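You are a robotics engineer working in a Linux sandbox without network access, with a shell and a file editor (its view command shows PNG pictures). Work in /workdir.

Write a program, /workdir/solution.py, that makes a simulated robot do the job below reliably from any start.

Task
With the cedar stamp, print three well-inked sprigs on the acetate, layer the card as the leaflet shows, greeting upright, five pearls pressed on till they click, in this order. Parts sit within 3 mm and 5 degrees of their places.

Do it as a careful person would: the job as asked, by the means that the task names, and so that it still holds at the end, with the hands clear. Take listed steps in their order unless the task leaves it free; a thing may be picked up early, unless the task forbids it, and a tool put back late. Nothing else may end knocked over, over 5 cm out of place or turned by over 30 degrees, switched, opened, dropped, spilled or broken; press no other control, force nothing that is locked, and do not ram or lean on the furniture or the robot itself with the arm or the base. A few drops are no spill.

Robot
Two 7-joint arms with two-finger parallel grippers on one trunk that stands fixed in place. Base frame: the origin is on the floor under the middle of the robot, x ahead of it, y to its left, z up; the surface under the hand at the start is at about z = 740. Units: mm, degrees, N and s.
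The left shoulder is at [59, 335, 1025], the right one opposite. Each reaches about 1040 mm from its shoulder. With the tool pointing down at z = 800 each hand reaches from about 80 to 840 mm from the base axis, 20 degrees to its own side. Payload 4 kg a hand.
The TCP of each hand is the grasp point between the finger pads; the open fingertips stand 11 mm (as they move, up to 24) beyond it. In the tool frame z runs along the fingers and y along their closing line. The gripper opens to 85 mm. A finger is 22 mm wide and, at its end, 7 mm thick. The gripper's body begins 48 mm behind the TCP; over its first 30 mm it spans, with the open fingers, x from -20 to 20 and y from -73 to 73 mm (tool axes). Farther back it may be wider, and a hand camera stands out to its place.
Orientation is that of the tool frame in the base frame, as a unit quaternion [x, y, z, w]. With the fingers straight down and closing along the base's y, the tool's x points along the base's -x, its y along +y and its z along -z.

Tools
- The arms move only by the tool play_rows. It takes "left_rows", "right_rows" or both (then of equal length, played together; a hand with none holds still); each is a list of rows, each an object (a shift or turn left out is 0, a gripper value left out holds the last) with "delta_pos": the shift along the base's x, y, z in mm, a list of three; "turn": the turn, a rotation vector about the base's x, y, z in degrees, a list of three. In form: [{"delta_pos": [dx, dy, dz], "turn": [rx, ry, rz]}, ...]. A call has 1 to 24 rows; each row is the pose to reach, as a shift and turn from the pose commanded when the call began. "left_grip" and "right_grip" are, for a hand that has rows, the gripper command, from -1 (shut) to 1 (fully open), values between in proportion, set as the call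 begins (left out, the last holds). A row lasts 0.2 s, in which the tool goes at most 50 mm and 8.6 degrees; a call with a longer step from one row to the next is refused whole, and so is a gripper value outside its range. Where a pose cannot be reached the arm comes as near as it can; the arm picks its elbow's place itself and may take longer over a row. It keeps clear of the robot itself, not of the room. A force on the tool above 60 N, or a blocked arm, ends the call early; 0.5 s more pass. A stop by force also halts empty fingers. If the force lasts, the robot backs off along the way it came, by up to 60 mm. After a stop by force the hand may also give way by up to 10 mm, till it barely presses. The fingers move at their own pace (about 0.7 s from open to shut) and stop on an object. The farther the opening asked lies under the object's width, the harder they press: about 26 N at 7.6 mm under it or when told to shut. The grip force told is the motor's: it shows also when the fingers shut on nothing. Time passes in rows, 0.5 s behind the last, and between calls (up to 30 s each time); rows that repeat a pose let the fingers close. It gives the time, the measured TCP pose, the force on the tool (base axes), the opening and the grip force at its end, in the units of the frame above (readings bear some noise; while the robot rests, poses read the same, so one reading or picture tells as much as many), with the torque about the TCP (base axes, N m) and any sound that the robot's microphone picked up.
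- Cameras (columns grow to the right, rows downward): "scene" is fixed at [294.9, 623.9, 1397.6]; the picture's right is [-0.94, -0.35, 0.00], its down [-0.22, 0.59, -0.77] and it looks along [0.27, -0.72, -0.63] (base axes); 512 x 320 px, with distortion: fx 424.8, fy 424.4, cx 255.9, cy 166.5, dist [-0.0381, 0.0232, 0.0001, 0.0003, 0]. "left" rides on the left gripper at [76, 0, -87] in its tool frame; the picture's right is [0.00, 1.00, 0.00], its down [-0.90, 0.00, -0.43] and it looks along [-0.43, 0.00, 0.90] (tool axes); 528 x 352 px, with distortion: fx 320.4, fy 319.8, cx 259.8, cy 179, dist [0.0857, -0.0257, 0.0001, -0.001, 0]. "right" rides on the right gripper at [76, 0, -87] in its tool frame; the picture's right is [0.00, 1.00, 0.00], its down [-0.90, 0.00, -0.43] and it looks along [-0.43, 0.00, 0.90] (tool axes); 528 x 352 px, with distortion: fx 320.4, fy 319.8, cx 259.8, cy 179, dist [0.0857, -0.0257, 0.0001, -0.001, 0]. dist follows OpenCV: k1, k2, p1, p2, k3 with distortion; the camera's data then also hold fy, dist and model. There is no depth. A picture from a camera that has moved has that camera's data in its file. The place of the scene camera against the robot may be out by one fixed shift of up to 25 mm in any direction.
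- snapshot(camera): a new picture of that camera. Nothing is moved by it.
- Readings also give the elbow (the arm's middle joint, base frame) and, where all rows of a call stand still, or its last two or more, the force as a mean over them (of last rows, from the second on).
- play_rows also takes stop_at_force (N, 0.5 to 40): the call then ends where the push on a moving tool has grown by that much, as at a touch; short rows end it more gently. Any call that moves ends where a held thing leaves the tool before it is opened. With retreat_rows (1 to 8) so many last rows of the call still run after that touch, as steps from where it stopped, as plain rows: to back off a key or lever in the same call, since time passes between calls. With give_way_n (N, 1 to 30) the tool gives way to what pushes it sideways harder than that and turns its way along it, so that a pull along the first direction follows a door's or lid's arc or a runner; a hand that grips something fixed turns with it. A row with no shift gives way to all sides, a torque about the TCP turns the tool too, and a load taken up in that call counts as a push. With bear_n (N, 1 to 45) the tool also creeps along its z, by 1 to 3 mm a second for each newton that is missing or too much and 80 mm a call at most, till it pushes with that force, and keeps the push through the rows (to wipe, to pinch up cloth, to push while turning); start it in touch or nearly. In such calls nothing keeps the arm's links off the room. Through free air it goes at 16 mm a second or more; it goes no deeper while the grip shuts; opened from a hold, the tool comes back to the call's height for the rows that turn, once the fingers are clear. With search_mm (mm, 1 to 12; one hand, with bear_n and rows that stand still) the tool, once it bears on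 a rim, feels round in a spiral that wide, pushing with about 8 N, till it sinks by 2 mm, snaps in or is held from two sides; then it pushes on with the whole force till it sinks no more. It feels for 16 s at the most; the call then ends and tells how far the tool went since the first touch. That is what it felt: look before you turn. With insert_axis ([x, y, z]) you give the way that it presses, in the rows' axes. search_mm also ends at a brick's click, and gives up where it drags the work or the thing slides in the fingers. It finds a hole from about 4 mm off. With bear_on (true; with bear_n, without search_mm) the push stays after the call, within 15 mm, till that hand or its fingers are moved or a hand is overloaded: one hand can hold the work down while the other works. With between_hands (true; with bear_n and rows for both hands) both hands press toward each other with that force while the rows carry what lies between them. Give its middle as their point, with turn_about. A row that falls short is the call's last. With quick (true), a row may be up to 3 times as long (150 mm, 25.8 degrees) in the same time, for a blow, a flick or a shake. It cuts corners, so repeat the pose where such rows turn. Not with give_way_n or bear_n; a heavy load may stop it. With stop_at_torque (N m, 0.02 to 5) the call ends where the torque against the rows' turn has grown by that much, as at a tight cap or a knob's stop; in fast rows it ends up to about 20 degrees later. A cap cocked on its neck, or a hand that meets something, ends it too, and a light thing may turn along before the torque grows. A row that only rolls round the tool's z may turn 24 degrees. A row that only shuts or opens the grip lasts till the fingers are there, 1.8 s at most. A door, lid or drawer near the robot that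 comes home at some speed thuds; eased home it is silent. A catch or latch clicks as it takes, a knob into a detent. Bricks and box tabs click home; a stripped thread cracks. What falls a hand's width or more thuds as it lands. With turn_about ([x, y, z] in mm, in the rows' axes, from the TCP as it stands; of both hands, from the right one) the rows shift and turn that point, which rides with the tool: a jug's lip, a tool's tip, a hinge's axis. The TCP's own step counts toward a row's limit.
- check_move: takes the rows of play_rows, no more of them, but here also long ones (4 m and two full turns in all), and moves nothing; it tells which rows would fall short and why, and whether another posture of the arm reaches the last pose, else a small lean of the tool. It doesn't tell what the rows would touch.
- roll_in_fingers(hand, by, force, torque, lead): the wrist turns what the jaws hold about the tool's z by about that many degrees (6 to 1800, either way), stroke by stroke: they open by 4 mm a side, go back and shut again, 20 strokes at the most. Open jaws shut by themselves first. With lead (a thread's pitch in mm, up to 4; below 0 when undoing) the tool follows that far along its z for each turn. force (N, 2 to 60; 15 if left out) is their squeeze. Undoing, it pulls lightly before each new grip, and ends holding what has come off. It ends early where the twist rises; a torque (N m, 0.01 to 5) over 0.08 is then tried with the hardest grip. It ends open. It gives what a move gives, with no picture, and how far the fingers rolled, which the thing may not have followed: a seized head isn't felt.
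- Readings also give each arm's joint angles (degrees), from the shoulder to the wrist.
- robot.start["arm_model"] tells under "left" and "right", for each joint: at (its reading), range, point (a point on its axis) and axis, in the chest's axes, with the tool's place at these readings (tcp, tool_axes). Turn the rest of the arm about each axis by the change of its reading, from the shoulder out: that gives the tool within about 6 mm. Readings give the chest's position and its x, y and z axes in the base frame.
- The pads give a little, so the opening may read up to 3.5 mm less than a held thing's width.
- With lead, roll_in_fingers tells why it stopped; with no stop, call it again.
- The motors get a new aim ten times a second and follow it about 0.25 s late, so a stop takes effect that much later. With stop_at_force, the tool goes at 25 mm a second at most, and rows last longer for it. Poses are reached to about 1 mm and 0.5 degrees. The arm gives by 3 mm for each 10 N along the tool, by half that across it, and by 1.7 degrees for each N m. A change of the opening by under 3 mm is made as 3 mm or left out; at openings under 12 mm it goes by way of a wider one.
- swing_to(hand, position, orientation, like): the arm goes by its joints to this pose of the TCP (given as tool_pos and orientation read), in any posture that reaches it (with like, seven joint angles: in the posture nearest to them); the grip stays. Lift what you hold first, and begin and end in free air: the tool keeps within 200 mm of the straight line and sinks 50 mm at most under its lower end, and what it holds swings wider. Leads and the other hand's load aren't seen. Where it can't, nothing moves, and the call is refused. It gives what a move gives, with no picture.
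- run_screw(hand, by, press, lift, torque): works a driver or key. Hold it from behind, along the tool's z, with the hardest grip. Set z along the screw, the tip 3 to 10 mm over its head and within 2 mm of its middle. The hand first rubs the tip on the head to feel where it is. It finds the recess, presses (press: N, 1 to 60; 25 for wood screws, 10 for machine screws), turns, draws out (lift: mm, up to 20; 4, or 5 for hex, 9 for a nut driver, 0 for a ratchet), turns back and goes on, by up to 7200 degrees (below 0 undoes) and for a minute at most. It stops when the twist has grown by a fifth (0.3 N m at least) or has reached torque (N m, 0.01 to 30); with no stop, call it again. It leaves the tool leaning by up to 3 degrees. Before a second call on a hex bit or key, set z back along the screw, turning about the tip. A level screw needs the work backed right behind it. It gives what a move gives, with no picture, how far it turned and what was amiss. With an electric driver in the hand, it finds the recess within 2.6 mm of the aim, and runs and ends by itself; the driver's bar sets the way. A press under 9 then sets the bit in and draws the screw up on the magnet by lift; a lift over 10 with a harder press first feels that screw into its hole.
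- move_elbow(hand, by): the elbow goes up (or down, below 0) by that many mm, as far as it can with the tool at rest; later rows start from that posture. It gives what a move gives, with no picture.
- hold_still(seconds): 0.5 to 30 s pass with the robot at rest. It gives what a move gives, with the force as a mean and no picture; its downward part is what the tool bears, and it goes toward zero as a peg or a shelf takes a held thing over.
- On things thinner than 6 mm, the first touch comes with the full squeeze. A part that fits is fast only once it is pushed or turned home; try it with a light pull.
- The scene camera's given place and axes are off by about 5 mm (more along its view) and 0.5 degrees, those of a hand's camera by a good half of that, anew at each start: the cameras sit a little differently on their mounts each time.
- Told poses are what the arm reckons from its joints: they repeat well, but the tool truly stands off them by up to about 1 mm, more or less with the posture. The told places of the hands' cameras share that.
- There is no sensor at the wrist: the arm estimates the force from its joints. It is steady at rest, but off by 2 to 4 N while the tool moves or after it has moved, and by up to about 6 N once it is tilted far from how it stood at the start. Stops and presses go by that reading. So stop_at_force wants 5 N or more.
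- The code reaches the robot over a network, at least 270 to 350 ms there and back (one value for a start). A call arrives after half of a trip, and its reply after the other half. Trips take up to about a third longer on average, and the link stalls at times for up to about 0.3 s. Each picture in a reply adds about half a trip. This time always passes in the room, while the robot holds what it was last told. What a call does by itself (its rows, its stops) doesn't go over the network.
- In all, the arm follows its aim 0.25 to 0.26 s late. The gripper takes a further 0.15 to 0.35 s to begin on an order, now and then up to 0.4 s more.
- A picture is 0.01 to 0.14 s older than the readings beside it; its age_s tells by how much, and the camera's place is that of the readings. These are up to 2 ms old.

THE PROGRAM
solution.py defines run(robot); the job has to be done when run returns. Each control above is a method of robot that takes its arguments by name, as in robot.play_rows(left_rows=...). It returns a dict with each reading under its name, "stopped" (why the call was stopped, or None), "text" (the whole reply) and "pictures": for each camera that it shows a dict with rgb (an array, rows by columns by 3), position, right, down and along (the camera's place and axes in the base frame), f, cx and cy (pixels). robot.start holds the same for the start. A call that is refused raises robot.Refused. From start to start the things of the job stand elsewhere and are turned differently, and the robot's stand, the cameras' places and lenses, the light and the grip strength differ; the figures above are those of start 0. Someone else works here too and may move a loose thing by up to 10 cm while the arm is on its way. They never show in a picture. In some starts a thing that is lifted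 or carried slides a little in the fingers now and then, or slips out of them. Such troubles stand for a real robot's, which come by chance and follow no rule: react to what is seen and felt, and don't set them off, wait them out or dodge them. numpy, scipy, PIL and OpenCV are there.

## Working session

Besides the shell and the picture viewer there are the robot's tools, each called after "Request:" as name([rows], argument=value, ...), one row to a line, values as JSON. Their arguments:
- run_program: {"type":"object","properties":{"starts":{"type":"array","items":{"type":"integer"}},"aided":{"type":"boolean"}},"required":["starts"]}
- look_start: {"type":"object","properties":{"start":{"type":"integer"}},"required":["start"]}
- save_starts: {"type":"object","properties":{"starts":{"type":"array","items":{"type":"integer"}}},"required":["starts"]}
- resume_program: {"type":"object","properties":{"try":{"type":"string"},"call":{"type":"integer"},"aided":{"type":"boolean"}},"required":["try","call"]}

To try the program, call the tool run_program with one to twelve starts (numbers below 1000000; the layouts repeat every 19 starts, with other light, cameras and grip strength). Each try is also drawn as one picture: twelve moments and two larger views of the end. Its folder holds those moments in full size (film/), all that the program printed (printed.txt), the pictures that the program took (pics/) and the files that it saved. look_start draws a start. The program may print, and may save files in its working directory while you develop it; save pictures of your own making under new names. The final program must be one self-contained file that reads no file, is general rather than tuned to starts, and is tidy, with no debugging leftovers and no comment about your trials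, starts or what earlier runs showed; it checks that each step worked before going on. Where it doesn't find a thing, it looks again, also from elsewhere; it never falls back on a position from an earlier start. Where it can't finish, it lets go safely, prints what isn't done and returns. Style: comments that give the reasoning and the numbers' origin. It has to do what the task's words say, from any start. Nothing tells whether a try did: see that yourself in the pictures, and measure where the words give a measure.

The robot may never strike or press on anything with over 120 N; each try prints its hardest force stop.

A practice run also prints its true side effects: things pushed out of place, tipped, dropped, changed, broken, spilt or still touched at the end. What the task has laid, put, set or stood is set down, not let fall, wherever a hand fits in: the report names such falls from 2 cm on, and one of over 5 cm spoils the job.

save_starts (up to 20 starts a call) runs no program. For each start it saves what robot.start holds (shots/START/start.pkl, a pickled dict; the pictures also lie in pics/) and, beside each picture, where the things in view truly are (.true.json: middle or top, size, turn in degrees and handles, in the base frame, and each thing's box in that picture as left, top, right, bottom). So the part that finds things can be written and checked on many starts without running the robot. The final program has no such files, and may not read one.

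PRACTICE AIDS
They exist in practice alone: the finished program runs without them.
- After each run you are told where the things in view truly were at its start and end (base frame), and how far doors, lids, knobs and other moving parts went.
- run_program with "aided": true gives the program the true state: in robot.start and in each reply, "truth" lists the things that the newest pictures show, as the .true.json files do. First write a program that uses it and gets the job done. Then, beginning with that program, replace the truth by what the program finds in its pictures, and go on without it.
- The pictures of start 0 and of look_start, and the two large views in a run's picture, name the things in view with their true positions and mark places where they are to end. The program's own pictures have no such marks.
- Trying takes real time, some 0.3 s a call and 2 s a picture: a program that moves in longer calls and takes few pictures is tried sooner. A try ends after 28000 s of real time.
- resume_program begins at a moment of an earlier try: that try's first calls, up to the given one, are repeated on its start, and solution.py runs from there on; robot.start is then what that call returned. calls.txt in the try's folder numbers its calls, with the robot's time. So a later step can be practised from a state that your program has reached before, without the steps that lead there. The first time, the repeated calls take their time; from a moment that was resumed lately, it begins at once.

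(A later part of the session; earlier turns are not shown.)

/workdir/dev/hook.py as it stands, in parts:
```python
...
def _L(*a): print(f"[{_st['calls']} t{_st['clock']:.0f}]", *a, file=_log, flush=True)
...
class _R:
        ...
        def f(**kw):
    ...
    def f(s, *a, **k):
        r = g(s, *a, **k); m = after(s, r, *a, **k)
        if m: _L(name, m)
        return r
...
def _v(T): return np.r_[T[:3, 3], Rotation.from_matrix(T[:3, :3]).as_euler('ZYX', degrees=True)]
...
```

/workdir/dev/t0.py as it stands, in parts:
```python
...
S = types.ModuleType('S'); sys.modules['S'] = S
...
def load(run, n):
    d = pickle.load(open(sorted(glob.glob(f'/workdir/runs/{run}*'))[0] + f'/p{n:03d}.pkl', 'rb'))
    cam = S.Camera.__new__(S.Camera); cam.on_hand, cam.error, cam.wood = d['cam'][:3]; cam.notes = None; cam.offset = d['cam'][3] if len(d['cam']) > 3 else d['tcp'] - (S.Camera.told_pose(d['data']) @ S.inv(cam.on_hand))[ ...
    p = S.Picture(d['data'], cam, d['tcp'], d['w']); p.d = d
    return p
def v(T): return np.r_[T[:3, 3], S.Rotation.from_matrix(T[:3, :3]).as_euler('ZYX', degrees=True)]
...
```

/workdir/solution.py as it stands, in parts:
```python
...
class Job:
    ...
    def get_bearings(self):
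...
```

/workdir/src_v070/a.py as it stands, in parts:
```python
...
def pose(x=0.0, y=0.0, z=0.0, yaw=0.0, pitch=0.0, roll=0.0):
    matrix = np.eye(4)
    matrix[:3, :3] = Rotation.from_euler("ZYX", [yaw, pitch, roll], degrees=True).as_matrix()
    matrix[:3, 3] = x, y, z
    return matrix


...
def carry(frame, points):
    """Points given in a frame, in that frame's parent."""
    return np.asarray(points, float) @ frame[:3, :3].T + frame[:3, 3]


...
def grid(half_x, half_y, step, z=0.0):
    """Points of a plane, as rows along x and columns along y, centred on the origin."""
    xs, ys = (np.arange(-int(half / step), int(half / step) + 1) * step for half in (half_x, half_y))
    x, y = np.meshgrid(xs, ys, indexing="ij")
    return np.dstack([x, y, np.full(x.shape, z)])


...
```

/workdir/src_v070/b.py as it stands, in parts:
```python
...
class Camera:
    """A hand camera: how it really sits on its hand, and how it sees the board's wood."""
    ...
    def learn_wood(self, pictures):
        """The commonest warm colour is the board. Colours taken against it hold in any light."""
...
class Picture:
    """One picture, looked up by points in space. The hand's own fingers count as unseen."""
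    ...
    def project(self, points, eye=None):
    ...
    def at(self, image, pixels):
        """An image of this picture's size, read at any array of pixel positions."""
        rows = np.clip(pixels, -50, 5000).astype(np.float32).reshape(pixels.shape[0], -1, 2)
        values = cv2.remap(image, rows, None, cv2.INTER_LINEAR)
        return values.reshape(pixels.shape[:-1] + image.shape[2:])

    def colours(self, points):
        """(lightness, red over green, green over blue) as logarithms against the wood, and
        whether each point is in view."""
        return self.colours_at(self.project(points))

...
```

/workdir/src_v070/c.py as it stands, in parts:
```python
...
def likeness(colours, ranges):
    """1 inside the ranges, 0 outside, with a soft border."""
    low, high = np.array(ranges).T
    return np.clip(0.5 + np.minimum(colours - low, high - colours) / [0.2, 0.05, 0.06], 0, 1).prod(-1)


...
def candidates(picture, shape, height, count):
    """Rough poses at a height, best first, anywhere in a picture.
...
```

View /workdir/pics/o.png

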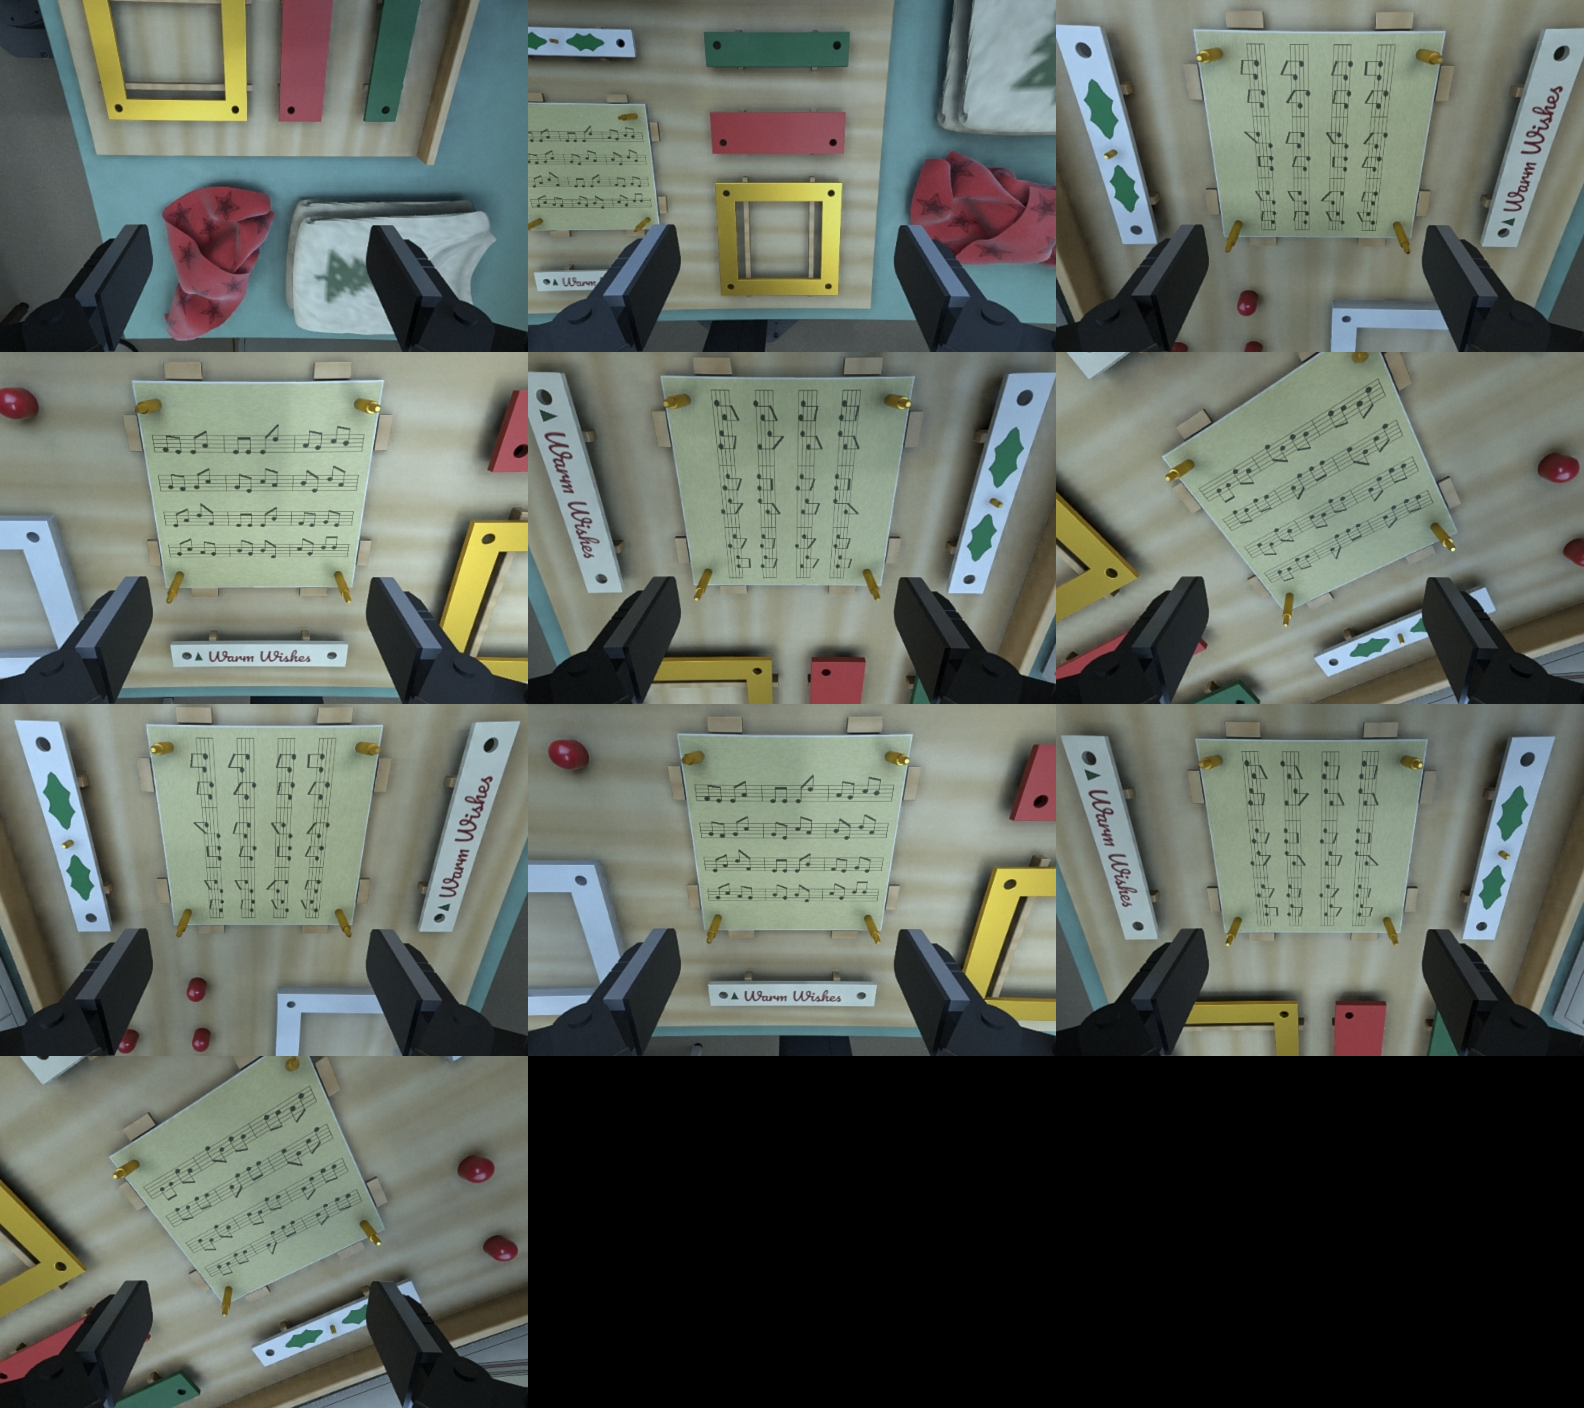

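```bash
cd /workdir; cat dev/t70.py; cat dev/t0.py; cat dev/hook.py; cat build.sh; cat src/d.py
```

```text
from t0 import *
import json
def job(path):
    class U(pickle.Unpickler):
        def persistent_load(s, k): return None if k == 'robot' else Exception if k == 'refused' else getattr(S,k[1]) if isinstance(k, tuple) else SH[k]
    return U(open(path,'rb')).load()
def pic(J,run,n,opening):
    f=f'/workdir/runs/{run}/pics/{n}.json'; d=json.load(open(f)); d['rgb']=cv2.imread(f[:-4]+'png')[...,::-1].copy()
    cam=J.arms['right' in n].camera
    p=S.Picture(d,cam,np.zeros(3),opening); p.d={'data':d}; return p
if __name__=='__main__':
    J=job('/workdir/runs/063_start131/job.pkl')
    P=J.pearls(); [print(v(t.frame),t.known) for t in P]
    up=min(P,key=lambda t:S.norm(t.frame[:2,3]-[740,40])); top=min(P,key=lambda t:S.norm(t.frame[:2,3]-[675,98]))
    top.fallen=True; top.known=False; top.frame=S.shifted(up.frame,0,20)
    ims=[]
    for n,o in (('434_left',85),('436_left',28),('439_left',28),('526_left',28)):
        p=pic(J,'062_start131',n,o); print(n,J.spot(top,p,0.45),v(top.footing),top.toppled); ims.append(draw(p,[(S.PEARL,top.frame,(0,255,0))],1))
    for n,o in (('582_right',28),('587_left',85),('590_right',28),('594_left',85)):
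        p=pic(J,'062_start131',n,o)
        f=S.fit_outline([p],S.PEARL,up.frame,[5,5,.3,.1,.1,.1],(4,2.5,1.5,1)); print(n,v(f.frame),f.match,f.seen,J.may_be(up,p,f), S.gap(p.at_height(f.frame, top.frame[2, 3]), top.frame)[0])
        ims.append(draw(p,[(S.PEARL,f.frame,(0,255,0))],1))
import sys, pickle, types, glob, numpy as np, cv2
np.set_printoptions(suppress=True, precision=2, linewidth=200)
S = types.ModuleType('S'); sys.modules['S'] = S
exec(compile(''.join(open(f).read() for f in sorted(glob.glob('/workdir/src/[a-g].py'))), 'S', 'exec'), S.__dict__)
SH = {s.name: s for s in vars(S).values() if isinstance(s, S.Slab)}
def load(run, n):
    d = pickle.load(open(sorted(glob.glob(f'/workdir/runs/{run}*'))[0] + f'/p{n:03d}.pkl', 'rb'))
    cam = S.Camera.__new__(S.Camera); cam.on_hand, cam.error, cam.wood = d['cam'][:3]; cam.notes = None; cam.offset = d['cam'][3] if len(d['cam']) > 3 else d['tcp'] - (S.Camera.told_pose(d['data']) @ S.inv(cam.on_hand))[:3, 3]
    p = S.Picture(d['data'], cam, d['tcp'], d['w']); p.d = d
    return p
def v(T): return np.r_[T[:3, 3], S.Rotation.from_matrix(T[:3, :3]).as_euler('ZYX', degrees=True)]
def draw(p, items=(), sc=2, clear=False):
    im = cv2.resize(p.d['data']['rgb'], None, fx=sc, fy=sc, interpolation=cv2.INTER_CUBIC).copy()
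    if clear:
        m = cv2.resize(p.clear, None, fx=sc, fy=sc, interpolation=cv2.INTER_NEAREST) == 0
        im[m] = im[m] * 0.6 + np.array([0, 0, 90])
    for shape, T, col in items:
        o = shape.outline(S.carry(S.inv(T), p.eye[:3, 3]))
        for q in p.project(S.carry(T, o[:, 0])): cv2.circle(im, tuple(np.round((q + .5) * sc - .5).astype(int).tolist()), 1, col, -1)
    return im
def save(ims, name='/workdir/pics/o.png', cols=2):
    ims = list(ims)
    while len(ims) % cols: ims.append(np.zeros_like(ims[0]))
    cv2.imwrite(name, np.vstack([np.hstack(ims[i:i + cols]) for i in range(0, len(ims), cols)])[..., ::-1])


# ======================= development wrapper
import pickle as _pk, time as _time, traceback as _tb
import warnings; warnings.simplefilter('ignore', UserWarning)
np.set_printoptions(suppress=True, precision=2, linewidth=200)
_log = open('dev.log', 'w'); _st = {'n': 0, 'truth': None, 'calls': 0, 'clock': 0}
def _L(*a): print(f"[{_st['calls']} t{_st['clock']:.0f}]", *a, file=_log, flush=True)
_KEY = {'blank band':' band','card back':'card back','green band':'green spacer','red band':'red ribbon','acetate window':'acetate','gold frame':'gold','holly band':'holly','greeting band':'greeting','stamp':'stamp','ink pad':'ink pad','pearl':'pearl'}
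def _tr(shape, T):
    c = [t for t in _st['truth'] or [] if _KEY[shape.name] in t['name']]
    if not c: return ''
    t = min(c, key=lambda t: norm(np.array(t['centre'][:2]) - T[:2, 3]))
    return f"TRUE {t['centre']} y{t['yaw']+90} t{t['tilt']} z{t['foot_top_z']}"
class _R:
    def __init__(s, r): s.r = r; s.start = r.start; s.Refused = r.Refused
    def __getattr__(s, k):
        def f(**kw):
            o = getattr(s.r, k)(**kw); _st['calls'] += 1
            if o.get('truth'): _st['truth'] = o['truth']
            _st['clock'] = o.get('clock', _st['clock']); _st['o'] = o
            if k == 'play_rows':
                h = 'left' if 'left_rows' in kw else 'right'
                ex = [l[:150] for l in o['text'].split('\n') if not l.startswith(('left_', 'right_', 'chest', 'clock')) and 'joints allow' not in l]
                _L('  .', h[0], len(kw[h + '_rows']), {a: b for a, b in kw.items() if 'rows' not in a} or '', o[h + '_tool_pos'], 'F', o[h + '_contact_force'], 'w', o[h + '_grip_width'], o[h + '_finger_force'], 'J7', o[h + '_joint angles'][6], ex or '')
            return o
        return f
_look = Arm.look
def _look2(s):
    p = _look(s); _st['n'] += 1
    _pk.dump({'data': _st['o']['pictures'][s.name], 'arm': s.name, 'tcp': s.pose[:3, 3], 'w': s.opening, 'cam': (s.camera.on_hand, s.camera.error, s.camera.wood, s.camera.offset), 'held': s.held and s.held.shape.name, 'hold': s.hold, 'truth': _st['o'].get('truth'), 'card': _st['job'].card.frame, 'things': [(t.shape.name, t.frame, t.known, t.fallen) for t in _st['job'].things]}, open(f"p{_st['n']:03d}.pkl", 'wb'))
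    _L('look', _st['n'], s.name); return p
Arm.look = _look2
def _wrap(cls, name, after):
    g = getattr(cls, name)
    def f(s, *a, **k):
        r = g(s, *a, **k); m = after(s, r, *a, **k)
        if m: _L(name, m)
        return r
    setattr(cls, name, f)
_last = {}
def _keep(name, owner=None):
    g = getattr(owner, name) if owner else globals()[name]
    def f(*a, **k):
        r = g(*a, **k); _last[name] = r; _last['n' + name] = _last.get('n' + name, 0) + 1; return r
    setattr(owner, name, f) if owner else globals().__setitem__(name, f)
_keep('fit_outline'); _keep('fit', Pattern)
def _q(n): f = _last.get(n); return f'm{f.match:.2f} s{f.seen:.2f}' if f else ''
def _v(T): return np.r_[T[:3, 3], Rotation.from_matrix(T[:3, :3]).as_euler('ZYX', degrees=True)]
_wrap(Job, 'get_bearings', lambda s, r: str([(t.shape.name) for t in s.things if not t.known]) + ' unknown')
_wrap(Job, 'view_from', lambda s, r, *a: None)
_wrap(Job, 'spot', lambda s, r, th, p, *a: (r or a) and f"{th.shape.name} {r} {_v(th.frame)} {_q('fit' if th.shape is STAMP else 'fit_outline')} {_tr(th.shape, th.frame)}")
_wrap(Job, 'calibrate_on_card', lambda s, r, arm: f"{arm.name} err {arm.camera.error} card {_v(s.card.frame)} wood {np.exp(arm.camera.wood)} spots {len(arm.camera.notes.spots)}")
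_wrap(Job, 'track_card', lambda s, r, p: f"{r} {_v(s.card.frame)} {_q('fit')} {_tr(CARD, s.card.frame)}")
_wrap(Job, 'measure_hold', lambda s, r, arm, p: f"{arm.held.shape.name} {r} {_v(arm.hold)} {_q('fit' if arm.held.shape is STAMP else 'fit_outline')} n{_last.get('nfit_outline')} at {_v(p.hand @ arm.hold)[:4]} {_tr(arm.held.shape, p.hand @ arm.hold)}")
_wrap(Job, 'plan', lambda s, r, th, c, m=False: None)
_wrap(Job, 'pick', lambda s, r, th, c: f"{th.shape.name} {r.arm.name} cost {r.cost:.1f} open {r.opening} hold {_v(r.arm.hold)} sq {r.arm.squeeze} goal {_v(r.goals[0]) if r.goals else ''}")
_wrap(Job, 'look_closer', lambda s, r, th, ps: f"{th.shape.name} {r} {_v(th.frame)} {_q('fit' if th.shape is STAMP else 'fit_outline')} {_tr(th.shape, th.frame)}")
_wrap(Job, 'is_seated', lambda s, r, p, th, pl: f"{th.shape.name} {r} {_v(inv(s.card.frame @ pl) @ th.frame)} {_q('fit_outline')} {_tr(th.shape, th.frame)}")
for _n in ('hangs_level', 'thread', 'press_pearl', 'ink', 'press_sprig', 'learn_label', 'close_on'): _wrap(Job, _n, lambda s, r, *a: f"=> {r}")
_wrap(Job, 'push_clear', lambda s, r, th, lim: f'PUSH {r} {lim:.1f} {_v(th.frame)}')
_wrap(Job, 'turn_over', lambda s, r, th: f'TURNED {_v(th.frame)} {_tr(th.shape, th.frame)}')
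_SH = {s.name: s for s in list(globals().values()) if isinstance(s, Slab)}
class _P(_pk.Pickler):
    def persistent_id(s, o): return o.name if isinstance(o, Slab) and _SH.get(o.name) is o else 'robot' if isinstance(o, _R) else 'refused' if isinstance(o, type) and issubclass(o, Exception) else ('class', o.__name__) if isinstance(o, type) and globals().get(o.__name__) is o and o.__module__ == Job.__module__ else None
_srch = Job.search
def _search2(s, th):
    if th.fallen: _P(open(f"job{_st['calls']:04d}.pkl", 'wb')).dump(s)
    return _srch(s, th)
Job.search = _search2
def _resume(robot, path):
    class U(_pk.Unpickler):
        def persistent_load(s, k): return robot if k == 'robot' else robot.Refused if k == 'refused' else globals()[k[1]] if isinstance(k, tuple) else _SH[k]
    J = _st['job'] = U(open(path, 'rb')).load(); [a.read(robot.start) for a in J.arms]
    return J
_wrap(Job, 'search', lambda s, r, th: 'SEARCHED ' + th.shape.name)
_sp = shows_print
def shows_print(picture, frame):
    points = grid(19, 16, 0.5); colours, seen = picture.colours(carry(frame, points)); w = colours[..., 1] + colours[..., 2]
    qs = [seen & in_box(points, x, y, 10, 10) for x in (-10, 10) for y in (-10, 10)]
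    r = _sp(picture, frame); _L('print', r, seen.mean(), 100 * np.array([w[q & (sprig(points, 1) > 0.5)].mean() - np.median(w[q & (sprig(points, 2) < 0.3)]) for q in qs])); return r
_wrap(Arm, 'settle', lambda s, r, *a, **k: not r and '=> False')
_wrap(Job, 'put_down', lambda s, r, arm, T, *a: f'PUT DOWN {_v(T)}')
_init = Job.__init__
def _init2(s, r): _st['job'] = s; _init(s, r)
Job.__init__ = _init2
_DROP = {}; _dropped = {}; _rng = np.random.default_rng()
_play = Arm.play
def _play2(s, frames, opening=None, guard=None):
    if s.held and not guard and opening is None and s.held.shape.name in _DROP and gap(s.pose, frames[-1])[0] > 8:
        p, most = _DROP[s.held.shape.name]
        hit = np.nonzero(_rng.random(len(frames)) < p)[0]
        if len(hit) and _dropped.get(id(s.held), 0) < most:
            _dropped[id(s.held)] = _dropped.get(id(s.held), 0) + 1; k = int(hit[0]); t = s.held
            if k > 1: _play(s, frames[:k - 1])
            try: _play(s, frames[max(k - 1, 0):k + 2], s.opening + 5); _play(s, [s.pose])
            finally: _L('FORCED DROP', t.shape.name, _v(s.pose @ s.hold))
    return _play(s, frames, opening, guard)
Arm.play = _play2
_run = run
def run(robot):
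    try: _run(_R(robot))
    except Exception: _L(_tb.format_exc()); raise
    _L('END cpu', _time.process_time())
_wrap(Job, 'look_past_stamp', lambda s, r, arm, th: f'{th.shape.name} moved {r:.2f}')
#!/bin/sh
cd /workdir; cat src/[a-g].py > solution.py
[ "$1" = dev ] && cat dev/hook.py >> solution.py
python -c "import ast;ast.parse(open('solution.py').read())" && wc -l solution.py


# ---------------------------------------------------------------- arms

FLIP = pose(pitch=180)  # from a hand's frame to the tool's, and back
TOUCH = 6               # N; the force reading is off by up to 4 N while the arm moves
REACH = 722             # shoulder to wrist; upper arm and forearm make 735 mm
TWISTS = 15, 325        # the last joint's range of 350 degrees, less what the elbow's posture takes
LEANS = -30, 55         # about the closing line; further, the camera or the wrist nears the table
ROLL = 30               # across that line; further, the fingers' links near the table


class Arm:
    def __init__(self, robot, name):
        self.robot, self.name, self.side = robot, name, 1 if name == "left" else -1
        model = robot.start["arm_model"][name]
        self.shoulder = np.add(robot.start["chest position"], model["point"][1])
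        self.hand_length = norm(np.subtract(model["tcp"], model["point"][5]))
        self.held = None   # the thing in the fingers
        self.hold = None   # its pose in the hand's frame
        self.heard = ""
        self.read(robot.start)
        self.camera = Camera(robot.start["pictures"][name], self.pose)

    def read(self, reply):
        tool = pose(*reply[self.name + "_tool_pos"])
        tool[:3, :3] = Rotation.from_quat(reply[self.name + "_orientation"]).as_matrix()
        self.pose = tool @ FLIP
        self.opening = reply[self.name + "_grip_width"]
        self.squeeze = reply[self.name + "_finger_force"]
        self.heard += str(reply.get("heard") or "")

    def look(self):
        data = self.robot.snapshot(camera=self.name)["pictures"][self.name]
        return Picture(data, self.camera, self.pose[:3, 3], self.opening)

    def posture(self, frames):
        """For hand poses: how far the wrist is from the shoulder, its bearing from there,
        and how far the last joint is wound up."""
        wrist = frames[..., :3, 3] + self.hand_length * frames[..., :3, 2] - self.shoulder
        bearing = np.degrees(np.arctan2(wrist[..., 1], wrist[..., 0]))
        # The yaw that is left once the hand is swung upright by the shortest way.
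        yaw = np.degrees(np.arctan2(frames[..., 1, 0] - frames[..., 0, 1], frames[..., 0, 0] + frames[..., 1, 1]))
        return norm(wrist, axis=-1), bearing, (self.side * (yaw - bearing) + 10) % 360 - 10

    def strain(self, frames):
        """A cost for hand poses: 0 well within the arm's range, infinite outside it."""
        reach, _, twist = self.posture(frames)
        slack = np.minimum(twist - TWISTS[0], TWISTS[1] - twist)
        cost = np.maximum(reach - 690, 0) / 20 + np.maximum(25 - slack, 0) / 25
        lean, roll = np.degrees(np.arcsin([-frames[..., 2, 0], abs(frames[..., 2, 1])]))
        able = (reach <= REACH) & (slack >= 0) & (LEANS[0] <= lean) & (lean <= LEANS[1]) & (roll <= ROLL)
        return np.where(able, cost + (roll / 7) ** 2, np.inf)

    def coordinates(self, frame):
        """Place, lean about the base's x and y, and yaw. On a straight line between two sets of
        these the wrist goes straight as well, and the last joint never passes its stop."""
        _, bearing, twist = self.posture(frame)
        axis = np.cross(UP, frame[:3, 2])
        lean = axis / (norm(axis) + 1e-12) * tilt_of(frame)
        return np.r_[frame[:3, 3], lean[:2], bearing + self.side * twist]

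    def play(self, frames, opening=None, guard=None):
        """Goes through poses, one a row. Returns whether it got to the last without a touch."""
        rows = [{"delta_pos": (frame[:3, 3] - self.pose[:3, 3]).tolist(),
                 "turn": to_vector(frame @ inv(self.pose))[3:].tolist()} for frame in frames]
        order = {self.name + "_rows": rows}
        if opening is not None:
            order[self.name + "_grip"] = float(np.clip(opening / 42.5 - 1, -1, 1))
        if guard:
            order["stop_at_force"] = guard
        return self.run(order)

    def run(self, order):
        reply = self.robot.play_rows(**order)
        self.read(reply)
        if self.held and self.squeeze < 3:  # sliding or falling? The fingers need a second to tell.
            self.read(self.robot.hold_still(seconds=1))
        if self.held and (self.opening < 4 or self.squeeze < 3):
            thing = self.held
            thing.known, thing.fallen = False, True
            self.let_go()
            raise Dropped(f"the {thing.shape.name} slipped out of the fingers")
        return not reply["stopped"]

    def move(self, target, pace=35, opening=None, guard=None):
        """Goes straight to a pose, pace mm a row. Returns False if it met something or fell short."""
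        while True:
            start = self.coordinates(self.pose)
            way = self.coordinates(target) - start
            count = int(np.ceil(max(norm(way[:3]) / pace, norm(way[3:]) / 7.5, 1)))
            rows = min(count, 22)  # keeps a call's turn under 180 degrees
            stations = start + np.outer(np.arange(1, rows + 1) / count, way)
            frames = [from_vector([*station[:5], 0]) @ pose(yaw=station[5]) for station in stations]
            if not self.play(frames, opening, guard) or gap(self.pose, frames[-1])[0] > 12:
                return False
            if rows == count:
                return True

    def travel(self, target, height, opening=None):
        """Up to a height of the TCP, across, and down."""
        def go(station, opening):
            if not self.move(station, opening=opening):
                raise Trouble(f"the {self.name} arm cannot get to {np.round(station[:3, 3])}")

        if height - self.pose[2, 3] > 2:
            go(shifted(self.pose, z=height - self.pose[2, 3]), None)
        if height - target[2, 3] > 2:
            go(shifted(target, z=height - target[2, 3]), opening)
        go(target, opening)

    def rise(self, by, pace=15):
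        """Goes up, as far as it can. Under load the arm has given way, and falls short by that at first."""
        target = shifted(self.pose, z=by)
        self.move(target, pace)
        if target[2, 3] - self.pose[2, 3] > 3:
            self.move(target, pace)

    def lower(self, target, pace=1.0, guard=TOUCH):
        """A slow, guarded move. The stop comes 0.25 s late, so 1 mm a row adds about 4 N."""
        return self.move(target, pace, guard=guard)

    def settle(self, target, points=((0, 0, 0),), tolerance=0.45):
        """Corrects until points of the hand's frame are over their places at a target pose.
        Returns False if it met something.

        The joints stick and then jump by up to 1 mm, so a small error is ordered only in part.
        """
        for _ in range(6):
            error = carry(target, points) - carry(self.pose, points)
            if norm(error[:, :2], axis=1).max() < tolerance and abs(error[:, 2]).max() < 1.2:
                break
            step = to_vector(inv(self.pose) @ target)
            if not self.lower(self.pose @ from_vector(step * (0.6 if abs(error).max() < 1.5 else 1)), 3):
                return False
        return True

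    def grip(self, opening):
        self.play([self.pose], opening)

    def take(self, width, share):
        """Grips with a share of the full strength. The squeeze sets in 1 mm under a thing's
        width, and is full 9 mm further."""
        self.grip(width - 1 - 9 * share if share < 1 else 0)
        return -2 < self.opening - width < 4 and self.squeeze > 3

    def let_go(self, clearance=9):
        thing, self.held = self.held, None
        thing.frame = self.pose @ self.hold
        self.grip(max(self.opening, thing.shape.width) + clearance)

    def bear(self, force, seconds):
        self.run({self.name + "_rows": [{}] * int(seconds / 0.2), "bear_n": force})

    def rest_pose(self):
        return pose(450, self.side * 410, 1000, self.side * 90)

    def unfold(self):
        """Takes the elbow-up posture for which the ranges above hold."""
        target = shifted(self.rest_pose(), 30, -self.side * 80, 20) @ FLIP
        self.read(self.robot.swing_to(hand=self.name, position=target[:3, 3].tolist(), like=[0, 20, 0, 85, 0, 75, 90],
                                      orientation=Rotation.from_matrix(target[:3, :3]).as_quat().tolist()))

    def park(self):
        if self.side * self.pose[1, 3] < 300 or self.pose[2, 3] < 950:
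            if self.pose[2, 3] < 840:
                self.move(shifted(self.pose, z=845 - self.pose[2, 3]))
            self.move(self.rest_pose(), 45)
```

```bash
cd /workdir; cat runs/070_start157/pics/017_right.json; cat runs/070_start157/pics/000_right.json; ls shots | head -50; cat > /tmp/o.py <<'E'


def _run(robot):
    global calibrate
    c0 = calibrate
    def c1(pictures, fits, height):
        import copy
        _pk.dump(([(p.camera.on_hand.copy(), p.camera.error.copy(), p.camera.offset.copy()) for p in pictures], [(f.frame, f.match, f.seen) for f in fits], height), open(f"cal{_st['calls']}.pkl", 'wb'))
        r = c0(pictures, fits, height)
        _L('CAL', r.match, _v(r.frame), pictures[0].camera.error, pictures[0].camera.offset, [(_v(f.frame), round(f.match, 2)) for f in fits])
        return r
    calibrate = c1
    J = Job(robot); J.get_bearings()
E
./build.sh dev; cat /tmp/o.py >> solution.py; cp /tmp/o.py dev/x_cal.py
```

```text
{"position": [621.9, -11.9, 937.5], "right": [-1.0, -0.0042, -0.0033], "down": [-0.0052, 0.902, 0.4317], "along": [0.0011, 0.4317, -0.902], "f": 320.4, "cx": 259.8, "cy": 179.0, "fy": 319.8, "dist": [0.0857, -0.0257, 0.0001, -0.001, 0], "model": "radial", "age_s": 0.045}{"position": [299.6, -24.5, 1117.5], "right": [0.0006, 1.0, 0.0002], "down": [0.9022, -0.0005, 0.4314], "along": [0.4314, -0.0, -0.9022], "f": 320.4, "cx": 259.8, "cy": 179.0, "fy": 319.8, "dist": [0.0857, -0.0257, 0.0001, -0.001, 0], "model": "radial", "age_s": 0.044}0
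1
10
11
12
13
14
15
16
17
18
2
3
4
5
6
7
8
9
1867 solution.py
```

Request:
run_program(starts=[157], aided=true)

```text
start 157: the program ran to its end; ended at 129 s after 50 calls; force stops 0; side effects: none; picture: runs/071_start157/film.png
truly, at the start (base frame, mm): cedar stamp middle [670.0, 315.0, 758.0], turned -90.0 degrees; framed acetate window middle [540.0, 260.0, 750.0], turned -90.0 degrees; red ribbon band middle [660.0, -140.0, 757.0], turned -90.0 degrees; green spacer band middle [738.0, -140.0, 757.0], turned -90.0 degrees; gold card frame middle [540.0, -140.0, 757.0], turned -90.0 degrees; cream greeting band middle [495.0, 60.0, 757.0], turned -90.0 degrees; white holly band middle [742.0, 60.0, 761.0], turned -90.0 degrees; large red pearl middle [740.0, 190.0, 754.0], turned -90.0 degrees; large red pearl middle [675.0, 190.0, 754.0], turned -90.0 degrees; large red pearl middle [740.0, 248.0, 754.0], turned -90.0 degrees; large red pearl middle [675.0, 248.0, 754.0], turned -90.0 degrees; large red pearl middle [740.0, 306.0, 754.0], turned -90.0 degrees; green ink pad middle [565.0, 440.0, 748.0], turned -90.0 degrees; music paper card back middle [620.0, 60.0, 764.0], turned -90.0 degrees; card project board middle [620.0, 60.0, 755.0], turned -90.0 degrees
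truly, at the end (base frame, mm): cedar stamp middle [670.0, 315.0, 758.0], turned -90.0 degrees; framed acetate window middle [540.0, 260.0, 750.0], turned -90.0 degrees; red ribbon band middle [660.0, -140.0, 757.0], turned -90.0 degrees; green spacer band middle [738.0, -140.0, 757.0], turned -90.0 degrees; gold card frame middle [540.0, -140.0, 757.0], turned -90.0 degrees; cream greeting band middle [495.0, 60.0, 757.0], turned -90.0 degrees; white holly band middle [742.0, 60.0, 761.0], turned -90.0 degrees; large red pearl middle [740.0, 190.0, 754.0], turned -90.0 degrees; large red pearl middle [675.0, 190.0, 754.0], turned -90.0 degrees; large red pearl middle [740.0, 248.0, 754.0], turned -90.0 degrees; large red pearl middle [675.0, 248.0, 754.0], turned -90.0 degrees; large red pearl middle [740.0, 306.0, 754.0], turned -90.0 degrees; music paper card back middle [620.0, 60.0, 764.0], turned -90.0 degrees; card project board middle [620.0, 60.0, 755.0], turned -90.0 degrees; red napkin middle [564.0, -395.0, 757.0], its own corners [[630.0, -298.0, 745.0], [587.0, -364.0, 740.0], [487.0, -490.0, 741.0], [609.0, -383.0, 778.0]], 28% lying open; card leaflet middle [923.0, 112.0, 873.0], turned -89.0 degrees
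```

```bash
cd /workdir; grep -v '  \. ' runs/071_start157/dev.log | cut -c1-600; grep '  \. ' runs/071_start157/dev.log | grep -i 'stop_at' | cut -c1-250; cat runs/071_start157/printed.txt
```

```text
[4 t18] look 1 left
[6 t22] look 2 left
[9 t29] look 3 right
[11 t34] look 4 right
[11 t34] spot card back True [621.01  58.59 745.97  -0.07   0.16   1.5 ] m0.74 s0.63 TRUE [620.0, 60.0, 764.0] y0.0 t0 z[746.0, 782.0]
[13 t38] look 5 right
[15 t43] look 6 right
[17 t47] look 7 right
[19 t50] look 8 right
[22 t58] look 9 left
[22 t58] spot card back True [623.3   63.67 750.56  -0.06   0.05  -0.06] m1.00 s1.00 TRUE [620.0, 60.0, 764.0] y0.0 t0 z[746.0, 782.0]
[22 t58] search SEARCHED card back
[26 t70] look 10 right
[28 t75] look 11 right
[30 t79] look 12 right
[32 t83] look 13 right
[36 t94] CAL 1.0 [620.21  59.85 750.8   -0.14   0.     0.  ] [ 0.29  1.05 -5.12 -0.03 -0.06 -0.04] [-0.35  1.49  0.  ] [(array([619.46,  58.37, 745.12,  -0.14,   0.05,  -0.07]), np.float64(0.99)), (array([620.34,  57.17, 745.6 ,  -0.12,  -0.2 ,  -0.04]), np.float64(0.99)), (array([621.57,  57.86, 745.57,  -0.14,  -0.07,   0.13]), np.float64(1.0))]
[36 t94] calibrate_on_card right err [ 0.29  1.05 -5.12 -0.03 -0.06 -0.04] card [620.21  59.85 750.8   -0.14   0.     0.  ] wood [112.22 111.01  97.04] spots 120
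[40 t106] look 14 left
[42 t110] look 15 left
[44 t114] look 16 left
[46 t118] look 17 left
[50 t129] CAL 0.975 [619.79  59.8  750.7   -0.02   0.     0.  ] [ 3.04 -3.   -1.42 -0.04 -0.1  -0.07] [-0.84 -0.63  0.  ] [(array([617.95,  57.24, 750.49,  -0.01,  -0.2 ,   0.1 ]), np.float64(0.98)), (array([617.43,  63.08, 750.31,  -0.  ,  -0.04,  -0.23]), np.float64(0.99)), (array([623.45,  63.72, 750.51,  -0.04,   0.21,  -0.04]), np.float64(0.97)), (array([624.62,  59.65, 750.5 ,  -0.01,   0.14,   0.26]), np.float64(0.97))]
[50 t129] calibrate_on_card left err [ 3.04 -3.   -1.42 -0.04 -0.1  -0.07] card [619.79  59.8  750.7   -0.02   0.     0.  ] wood [161.17 142.12 117.37] spots 109
[50 t129] spot stamp True [669.93 314.47 769.38 -89.81  -0.02  -0.  ] m1.00 s1.00 TRUE [670.0, 315.0, 758.0] y0.0 t0 z[746.0, 770.0]
[50 t129] spot ink pad True [565.05 437.78 744.75  -0.02  -0.03   0.31] m0.83 s1.00 
[50 t129] spot green band True [ 740.33 -141.77  754.86   -0.19    0.45   -0.37] m0.99 s0.63 TRUE [738.0, -140.0, 757.0] y0.0 t0 z[755.0, 760.0]
[50 t129] spot red band True [ 661.2  -141.75  753.83   -0.06   -0.56    0.11] m0.98 s0.62 TRUE [660.0, -140.0, 757.0] y0.0 t0 z[755.0, 760.0]
[50 t129] spot acetate window True [539.94 259.38 754.23   0.04   0.16  -0.22] m1.00 s0.99 TRUE [540.0, 260.0, 750.0] y0.0 t0 z[746.0, 755.0]
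[50 t129] spot gold frame True [ 540.22 -140.59  755.88   -0.25    0.49    0.16] m1.00 s0.61 TRUE [540.0, -140.0, 757.0] y0.0 t0 z[755.0, 759.0]
[50 t129] spot holly band True [742.31  59.13 755.87  -0.11   0.66  -1.18] m1.00 s1.00 TRUE [742.0, 60.0, 761.0] y0.0 t0 z[755.0, 767.0]
[50 t129] spot greeting band True [493.06  58.97 753.8    1.13   1.42  -1.12] m0.97 s0.65 TRUE [495.0, 60.0, 757.0] y0.0 t0 z[755.0, 759.0]
[50 t129] spot pearl True [674.89 189.28 761.69  -0.    -0.    -0.  ] m1.00 s1.00 TRUE [675.0, 190.0, 754.0] y0.0 t0 z[746.0, 762.0]
[50 t129] spot pearl True [739.72 189.31 761.7   -0.     0.    -0.  ] m1.00 s1.00 TRUE [740.0, 190.0, 754.0] y0.0 t0 z[746.0, 762.0]
[50 t129] spot pearl True [674.89 247.32 761.7   -0.     0.    -0.  ] m1.00 s1.00 TRUE [675.0, 248.0, 754.0] y0.0 t0 z[746.0, 762.0]
[50 t129] spot pearl True [739.81 247.27 761.7    0.     0.     0.  ] m1.00 s1.00 TRUE [740.0, 248.0, 754.0] y0.0 t0 z[746.0, 762.0]
[50 t129] spot pearl True [739.81 305.17 761.7    0.     0.     0.  ] m1.00 s1.00 TRUE [740.0, 306.0, 754.0] y0.0 t0 z[746.0, 762.0]
[50 t129] get_bearings [] unknown
[50 t129] END cpu 13.571069413
[35 t92]   . r 22 {'stop_at_force': 6} [621.6, 58.1, 774.7] F [-2.1, 0.8, 1.0] w 0.0 22.3 J7 59.7 ["stopped in row 20 (right hand): the force on the tool changed by as much as was asked; the commanded pose now lies on the row's line, as far along as 
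[49 t127]   . l 22 {'stop_at_force': 6} [624.1, 60.3, 774.6] F [-1.1, 0.9, 1.0] w 0.0 22.8 J7 60.6 ["stopped in row 22 (left hand): the force on the tool changed by as much as was asked; the commanded pose now lies on the row's line, as far along as 
```

```bash
cd /workdir/dev; cat > t80.py <<'E'
from t0 import *
run='071_start157'
P={n:load(run,n) for n in range(1,18)}
for n in (3,4):
    p=P[n]; L=p.logs[p.clear>0]; 
# true wood from known board spots
def wood_at(p, by):
    pts=np.vstack([S.carry(S.pose(x,by+y,746),S.grid(hx,hy,2).reshape(-1,3)) for x,y,hx,hy in ((620,100,60,15),(620,-100,60,15),(620,-290,120,10),(620,290,30,10))])
    px=p.project(pts); ok=p.at(p.clear,px[:,None])[:,0]>0
    return np.median(p.at(p.logs,px[:,None])[:,0][ok],0) if ok.sum()>20 else None
for n,p in P.items():
    w=wood_at(p,60)
    if p.camera.wood is None: print(n,p.d['arm'],w is not None and -np.diff(w)); continue
    c,s=p.colours(S.carry(S.pose(620,60,751),S.grid(50,50,2)))
    print(n,p.d['arm'],'wood hue learnt',-np.diff(p.camera.wood),'true',w is not None and -np.diff(w),'paper',np.percentile(c[s],[25,50,75],axis=0).T.round(3).tolist(), 'like',S.likeness(c[s],S.PAPER).mean())
    print('    cands',[v(c)[:4] for c in S.candidates(p,S.CARD,754,6)])
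E
python t80.py
```

```text
1 left [0.13 0.2 ]
2 left [0.12 0.18]
3 right [-0.03  0.09]
4 right [-0.03  0.09]
5 right wood hue learnt [0.01 0.13] true [-0.04  0.12] paper [[0.228, 0.304, 0.34], [-0.121, -0.116, -0.112], [0.018, 0.03, 0.04]] like 0.8278986601958532
    cands [array([613.81,  61.54, 754.  ,  87.  ]), array([615.81,  93.54, 754.  ,   0.  ]), array([581.81,  59.54, 754.  ,   6.  ]), array([643.81,  73.54, 754.  ,  27.  ])]
6 right wood hue learnt [0.01 0.13] true [-0.05  0.11] paper [[0.393, 0.453, 0.517], [-0.123, -0.116, -0.112], [0.016, 0.025, 0.033]] like 0.30661794147000215
    cands []
7 right wood hue learnt [0.01 0.13] true [-0.04  0.08] paper [[0.247, 0.325, 0.376], [-0.126, -0.119, -0.114], [-0.002, 0.009, 0.017]] like 0.6157617190484167
    cands [array([615.3 ,  55.42, 754.  ,   0.  ]), array([609.3 ,  87.42, 754.  ,  21.  ]), array([583.3 ,  57.42, 754.  ,   0.  ])]
8 right wood hue learnt [0.01 0.13] true [-0.03  0.12] paper [[0.29, 0.351, 0.386], [-0.134, -0.126, -0.12], [-0.023, -0.013, -0.002]] like 0.341716393843851
    cands []
9 left wood hue learnt [0.13 0.19] true [0.12 0.2 ] paper [[0.065, 0.123, 0.159], [-0.076, -0.073, -0.07], [0.037, 0.046, 0.054]] like 0.9913717406024873
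    cands [array([624.22,  64.11, 754.  ,   0.  ]), array([592.22,  62.11, 754.  ,   0.  ]), array([656.22,  62.11, 754.  ,   0.  ]), array([622.22,  96.11, 754.  ,   0.  ]), array([622.22,  32.11, 754.  ,   0.  ])]
10 right wood hue learnt [0.01 0.13] true [-0.05  0.12] paper [[0.319, 0.379, 0.415], [-0.119, -0.115, -0.112], [0.015, 0.026, 0.035]] like 0.5855019177841831
    cands [array([613.48,  63.12, 754.  ,  87.  ]), array([615.48, 105.12, 754.  ,  87.  ])]
11 right wood hue learnt [0.01 0.13] true [-0.03  0.11] paper [[0.33, 0.394, 0.446], [-0.121, -0.116, -0.112], [0.013, 0.023, 0.031]] like 0.5163360107733594
    cands [array([614.8 ,  54.86, 754.  ,   0.  ]), array([616.8 ,  92.86, 754.  ,   0.  ])]
12 right wood hue learnt [0.01 0.13] true [-0.04  0.08] paper [[0.245, 0.312, 0.354], [-0.123, -0.118, -0.114], [-0.003, 0.006, 0.014]] like 0.6445334576632584
    cands [array([615.32,  63.05, 754.  ,   0.  ]), array([583.32,  57.05, 754.  ,   0.  ]), array([617.32,  95.05, 754.  ,   0.  ])]
13 right wood hue learnt [0.01 0.13] true [-0.03  0.12] paper [[0.266, 0.319, 0.365], [-0.132, -0.125, -0.12], [-0.02, -0.012, -0.002]] like 0.3965256718815706
    cands [array([614.91,  55.43, 754.  ,   0.  ])]
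14 left wood hue learnt [0.13 0.19] true [0.11 0.16] paper [[-0.02, 0.061, 0.104], [-0.08, -0.074, -0.07], [0.022, 0.031, 0.039]] like 0.959720630601407
    cands [array([619.75,  56.95, 754.  ,   0.  ]), array([587.75,  58.95, 754.  ,   0.  ]), array([617.75,  24.95, 754.  ,   0.  ]), array([651.75,  58.95, 754.  ,   0.  ]), array([617.75,  88.95, 754.  ,   0.  ])]
15 left wood hue learnt [0.13 0.19] true [0.12 0.19] paper [[0.021, 0.072, 0.118], [-0.078, -0.073, -0.069], [0.037, 0.047, 0.056]] like 0.9801180353225499
    cands [array([618.6 ,  60.94, 754.  ,   0.  ]), array([620.6 ,  92.94, 754.  ,   0.  ]), array([586.6 ,  62.94, 754.  ,   0.  ]), array([616.6 ,  28.94, 754.  ,   0.  ]), array([650.6 ,  62.94, 754.  ,   0.  ])]
16 left wood hue learnt [0.13 0.19] true [0.12 0.2 ] paper [[0.007, 0.069, 0.111], [-0.076, -0.072, -0.068], [0.04, 0.054, 0.065]] like 0.9772259493176726
    cands [array([621.86,  62.03, 754.  ,   0.  ]), array([623.86,  94.03, 754.  ,   0.  ]), array([653.86,  64.03, 754.  ,   0.  ]), array([589.86,  64.03, 754.  ,   0.  ]), array([623.86,  30.03, 754.  ,   3.  ])]
17 left wood hue learnt [0.13 0.19] true [0.11 0.18] paper [[-0.018, 0.054, 0.096], [-0.079, -0.074, -0.069], [0.029, 0.043, 0.056]] like 0.9715619347984101
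    cands [array([626.24,  61.82, 754.  ,   0.  ]), array([594.24,  63.82, 754.  ,  81.  ]), array([624.24,  29.82, 754.  ,   0.  ]), array([624.24,  93.82, 754.  ,   0.  ]), array([658.24,  57.82, 754.  ,   0.  ])]
```

```bash
cd /workdir/dev; cat > t81.py <<'E'
from t0 import *
import json, re, os
BY={}
for s in range(19):
    for f in glob.glob(f'/workdir/shots/{s}/**/*.true.json',recursive=True):
        T=json.load(open(f)); T=T if isinstance(T,list) else T.get('things') or list(T.values())[0]
        for t in T:
            if 'card back' in t['name']: BY[s]=t['centre'][1]
def rawpic(f,cam=None):
    d=json.load(open(f)); d['rgb']=cv2.imread(f[:-4]+'png')[...,::-1].copy()
    if cam is None:
        cam=S.Camera.__new__(S.Camera); cam.offset=np.zeros(3); cam.error=np.zeros(6); cam.wood=None; cam.notes=None
        cam.on_hand=ONH
    p=S.Picture(d,cam,np.zeros(3),85); p.d={'data':d}; return p
ONH=load('071_start157',1).camera.on_hand
def data():
    seen={}
    for r in sorted(glob.glob('/workdir/runs/0[3-9]*_start*'))[::-1]:
        s=int(r.split('start')[1])
        if s in seen: continue
        L=sorted(glob.glob(r+'/pics/*_left.json'))[1:3]; R=sorted(glob.glob(r+'/pics/*_right.json'))[1:3]
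        if len(L)<2 or len(R)<2: continue
        if not all(json.load(open(f))['position'][2]>1030 for f in L+R): continue
        seen[s]=(r,L,R)
    return seen
def true_wood(ps,by):
    out=[]
    for p in ps:
        pts=np.vstack([S.carry(S.pose(x,by+y,746),S.grid(hx,hy,2).reshape(-1,3)) for x,y,hx,hy in ((600,100,100,15),(620,-100,140,15),(620,-290,140,10),(700,290,60,10))])
        px=p.project(pts); ok=p.at(p.clear,px[:,None])[:,0]>0
        out.append(p.at(p.logs,px[:,None])[:,0][ok])
    return np.median(np.vstack(out),0)
if __name__=='__main__':
    print(BY)
    D=data(); print(len(D)); rows=[]
    for s,(r,L,R) in sorted(D.items()):
        for side,F in (('l',L),('r',R)):
            a=rawpic(F[0]); b=rawpic(F[1],a.camera)
            w=true_wood([a,b],BY[s%19]); a.camera.learn_wood([a,b]); e=a.camera.wood
            rows.append([s,side=='r',*-np.diff(w),w.mean(),*(-np.diff(e-w)),(e-w).mean()])
    rows=np.array(rows); np.set_printoptions(precision=3)
    print(np.percentile(rows[:,2:],[0,2,10,50,90,98,100],axis=0))
    print(rows[np.argsort(rows[:,2])[:12]]); print(rows[np.argsort(rows[:,3])[:8]]); print(rows[np.argsort(-abs(rows[:,7]))[:12]])
E
python t81.py
```

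```text
{0: -90.0, 1: -90.0, 2: 60.0, 3: 60.0, 4: -90.0, 5: 60.0, 6: 10.0, 7: -90.0, 8: 10.0, 9: -90.0, 10: -40.0, 11: 10.0, 12: 10.0, 13: -40.0, 14: 60.0, 15: -40.0, 16: -40.0, 17: -90.0, 18: 60.0}
142
[[-0.035  0.093  4.694 -0.01  -0.021 -0.346]
 [ 0.052  0.15   4.78  -0.006 -0.016 -0.143]
 [ 0.078  0.162  4.855 -0.004 -0.008 -0.119]
 [ 0.111  0.192  4.982  0.001 -0.001 -0.073]
 [ 0.145  0.22   5.101  0.009  0.006 -0.006]
 [ 0.187  0.248  5.178  0.017  0.01   0.005]
 [ 0.264  0.274  5.252  0.046  0.042  0.013]]
[[157.      1.     -0.035   0.093   5.013   0.046   0.042  -0.346]
 [ 27.      0.      0.002   0.133   4.937   0.016   0.004  -0.057]
 [ 39.      1.      0.029   0.122   5.141  -0.005  -0.006  -0.088]
 [127.      1.      0.031   0.147   5.047  -0.004  -0.003  -0.059]
 [108.      0.      0.031   0.159   4.73    0.     -0.018  -0.024]
 [ 91.      1.      0.051   0.164   5.091  -0.     -0.001  -0.085]
 [ 43.      0.      0.053   0.165   4.942   0.003  -0.005  -0.066]
 [153.      0.      0.056   0.131   4.891   0.001  -0.002  -0.008]
 [ 46.      0.      0.059   0.167   4.956   0.011   0.     -0.047]
 [ 88.      1.      0.059   0.158   5.076   0.006  -0.007  -0.172]
 [ 45.      1.      0.059   0.151   4.963   0.008   0.008  -0.097]
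 [ 72.      1.      0.061   0.162   4.85    0.     -0.002  -0.069]]
[[157.      1.     -0.035   0.093   5.013   0.046   0.042  -0.346]
 [ 39.      1.      0.029   0.122   5.141  -0.005  -0.006  -0.088]
 [153.      0.      0.056   0.131   4.891   0.001  -0.002  -0.008]
 [ 27.      0.      0.002   0.133   4.937   0.016   0.004  -0.057]
 [131.      0.      0.077   0.134   4.872  -0.001   0.001  -0.001]
 [127.      1.      0.031   0.147   5.047  -0.004  -0.003  -0.059]
 [102.      1.      0.076   0.151   5.045   0.007   0.008  -0.108]
 [132.      1.      0.086   0.151   5.044   0.001   0.004  -0.09 ]]
[[157.      1.     -0.035   0.093   5.013   0.046   0.042  -0.346]
 [ 94.      1.      0.119   0.188   5.036  -0.004  -0.001  -0.184]
 [ 88.      1.      0.059   0.158   5.076   0.006  -0.007  -0.172]
 [126.      1.      0.098   0.17    5.076   0.003   0.008  -0.152]
 [107.      1.      0.088   0.169   5.018   0.018   0.023  -0.149]
 [151.      1.      0.101   0.167   4.99    0.011   0.001  -0.144]
 [135.      1.      0.125   0.203   4.993   0.006  -0.003  -0.143]
 [119.      1.      0.128   0.195   5.225   0.003  -0.     -0.14 ]
 [ 31.      1.      0.086   0.16    5.113   0.007   0.001  -0.137]
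 [ 62.      1.      0.095   0.182   4.99    0.001  -0.005  -0.135]
 [117.      1.      0.099   0.178   4.972   0.      0.004  -0.133]
 [ 78.      1.      0.118   0.152   5.01    0.006   0.005  -0.133]]
```

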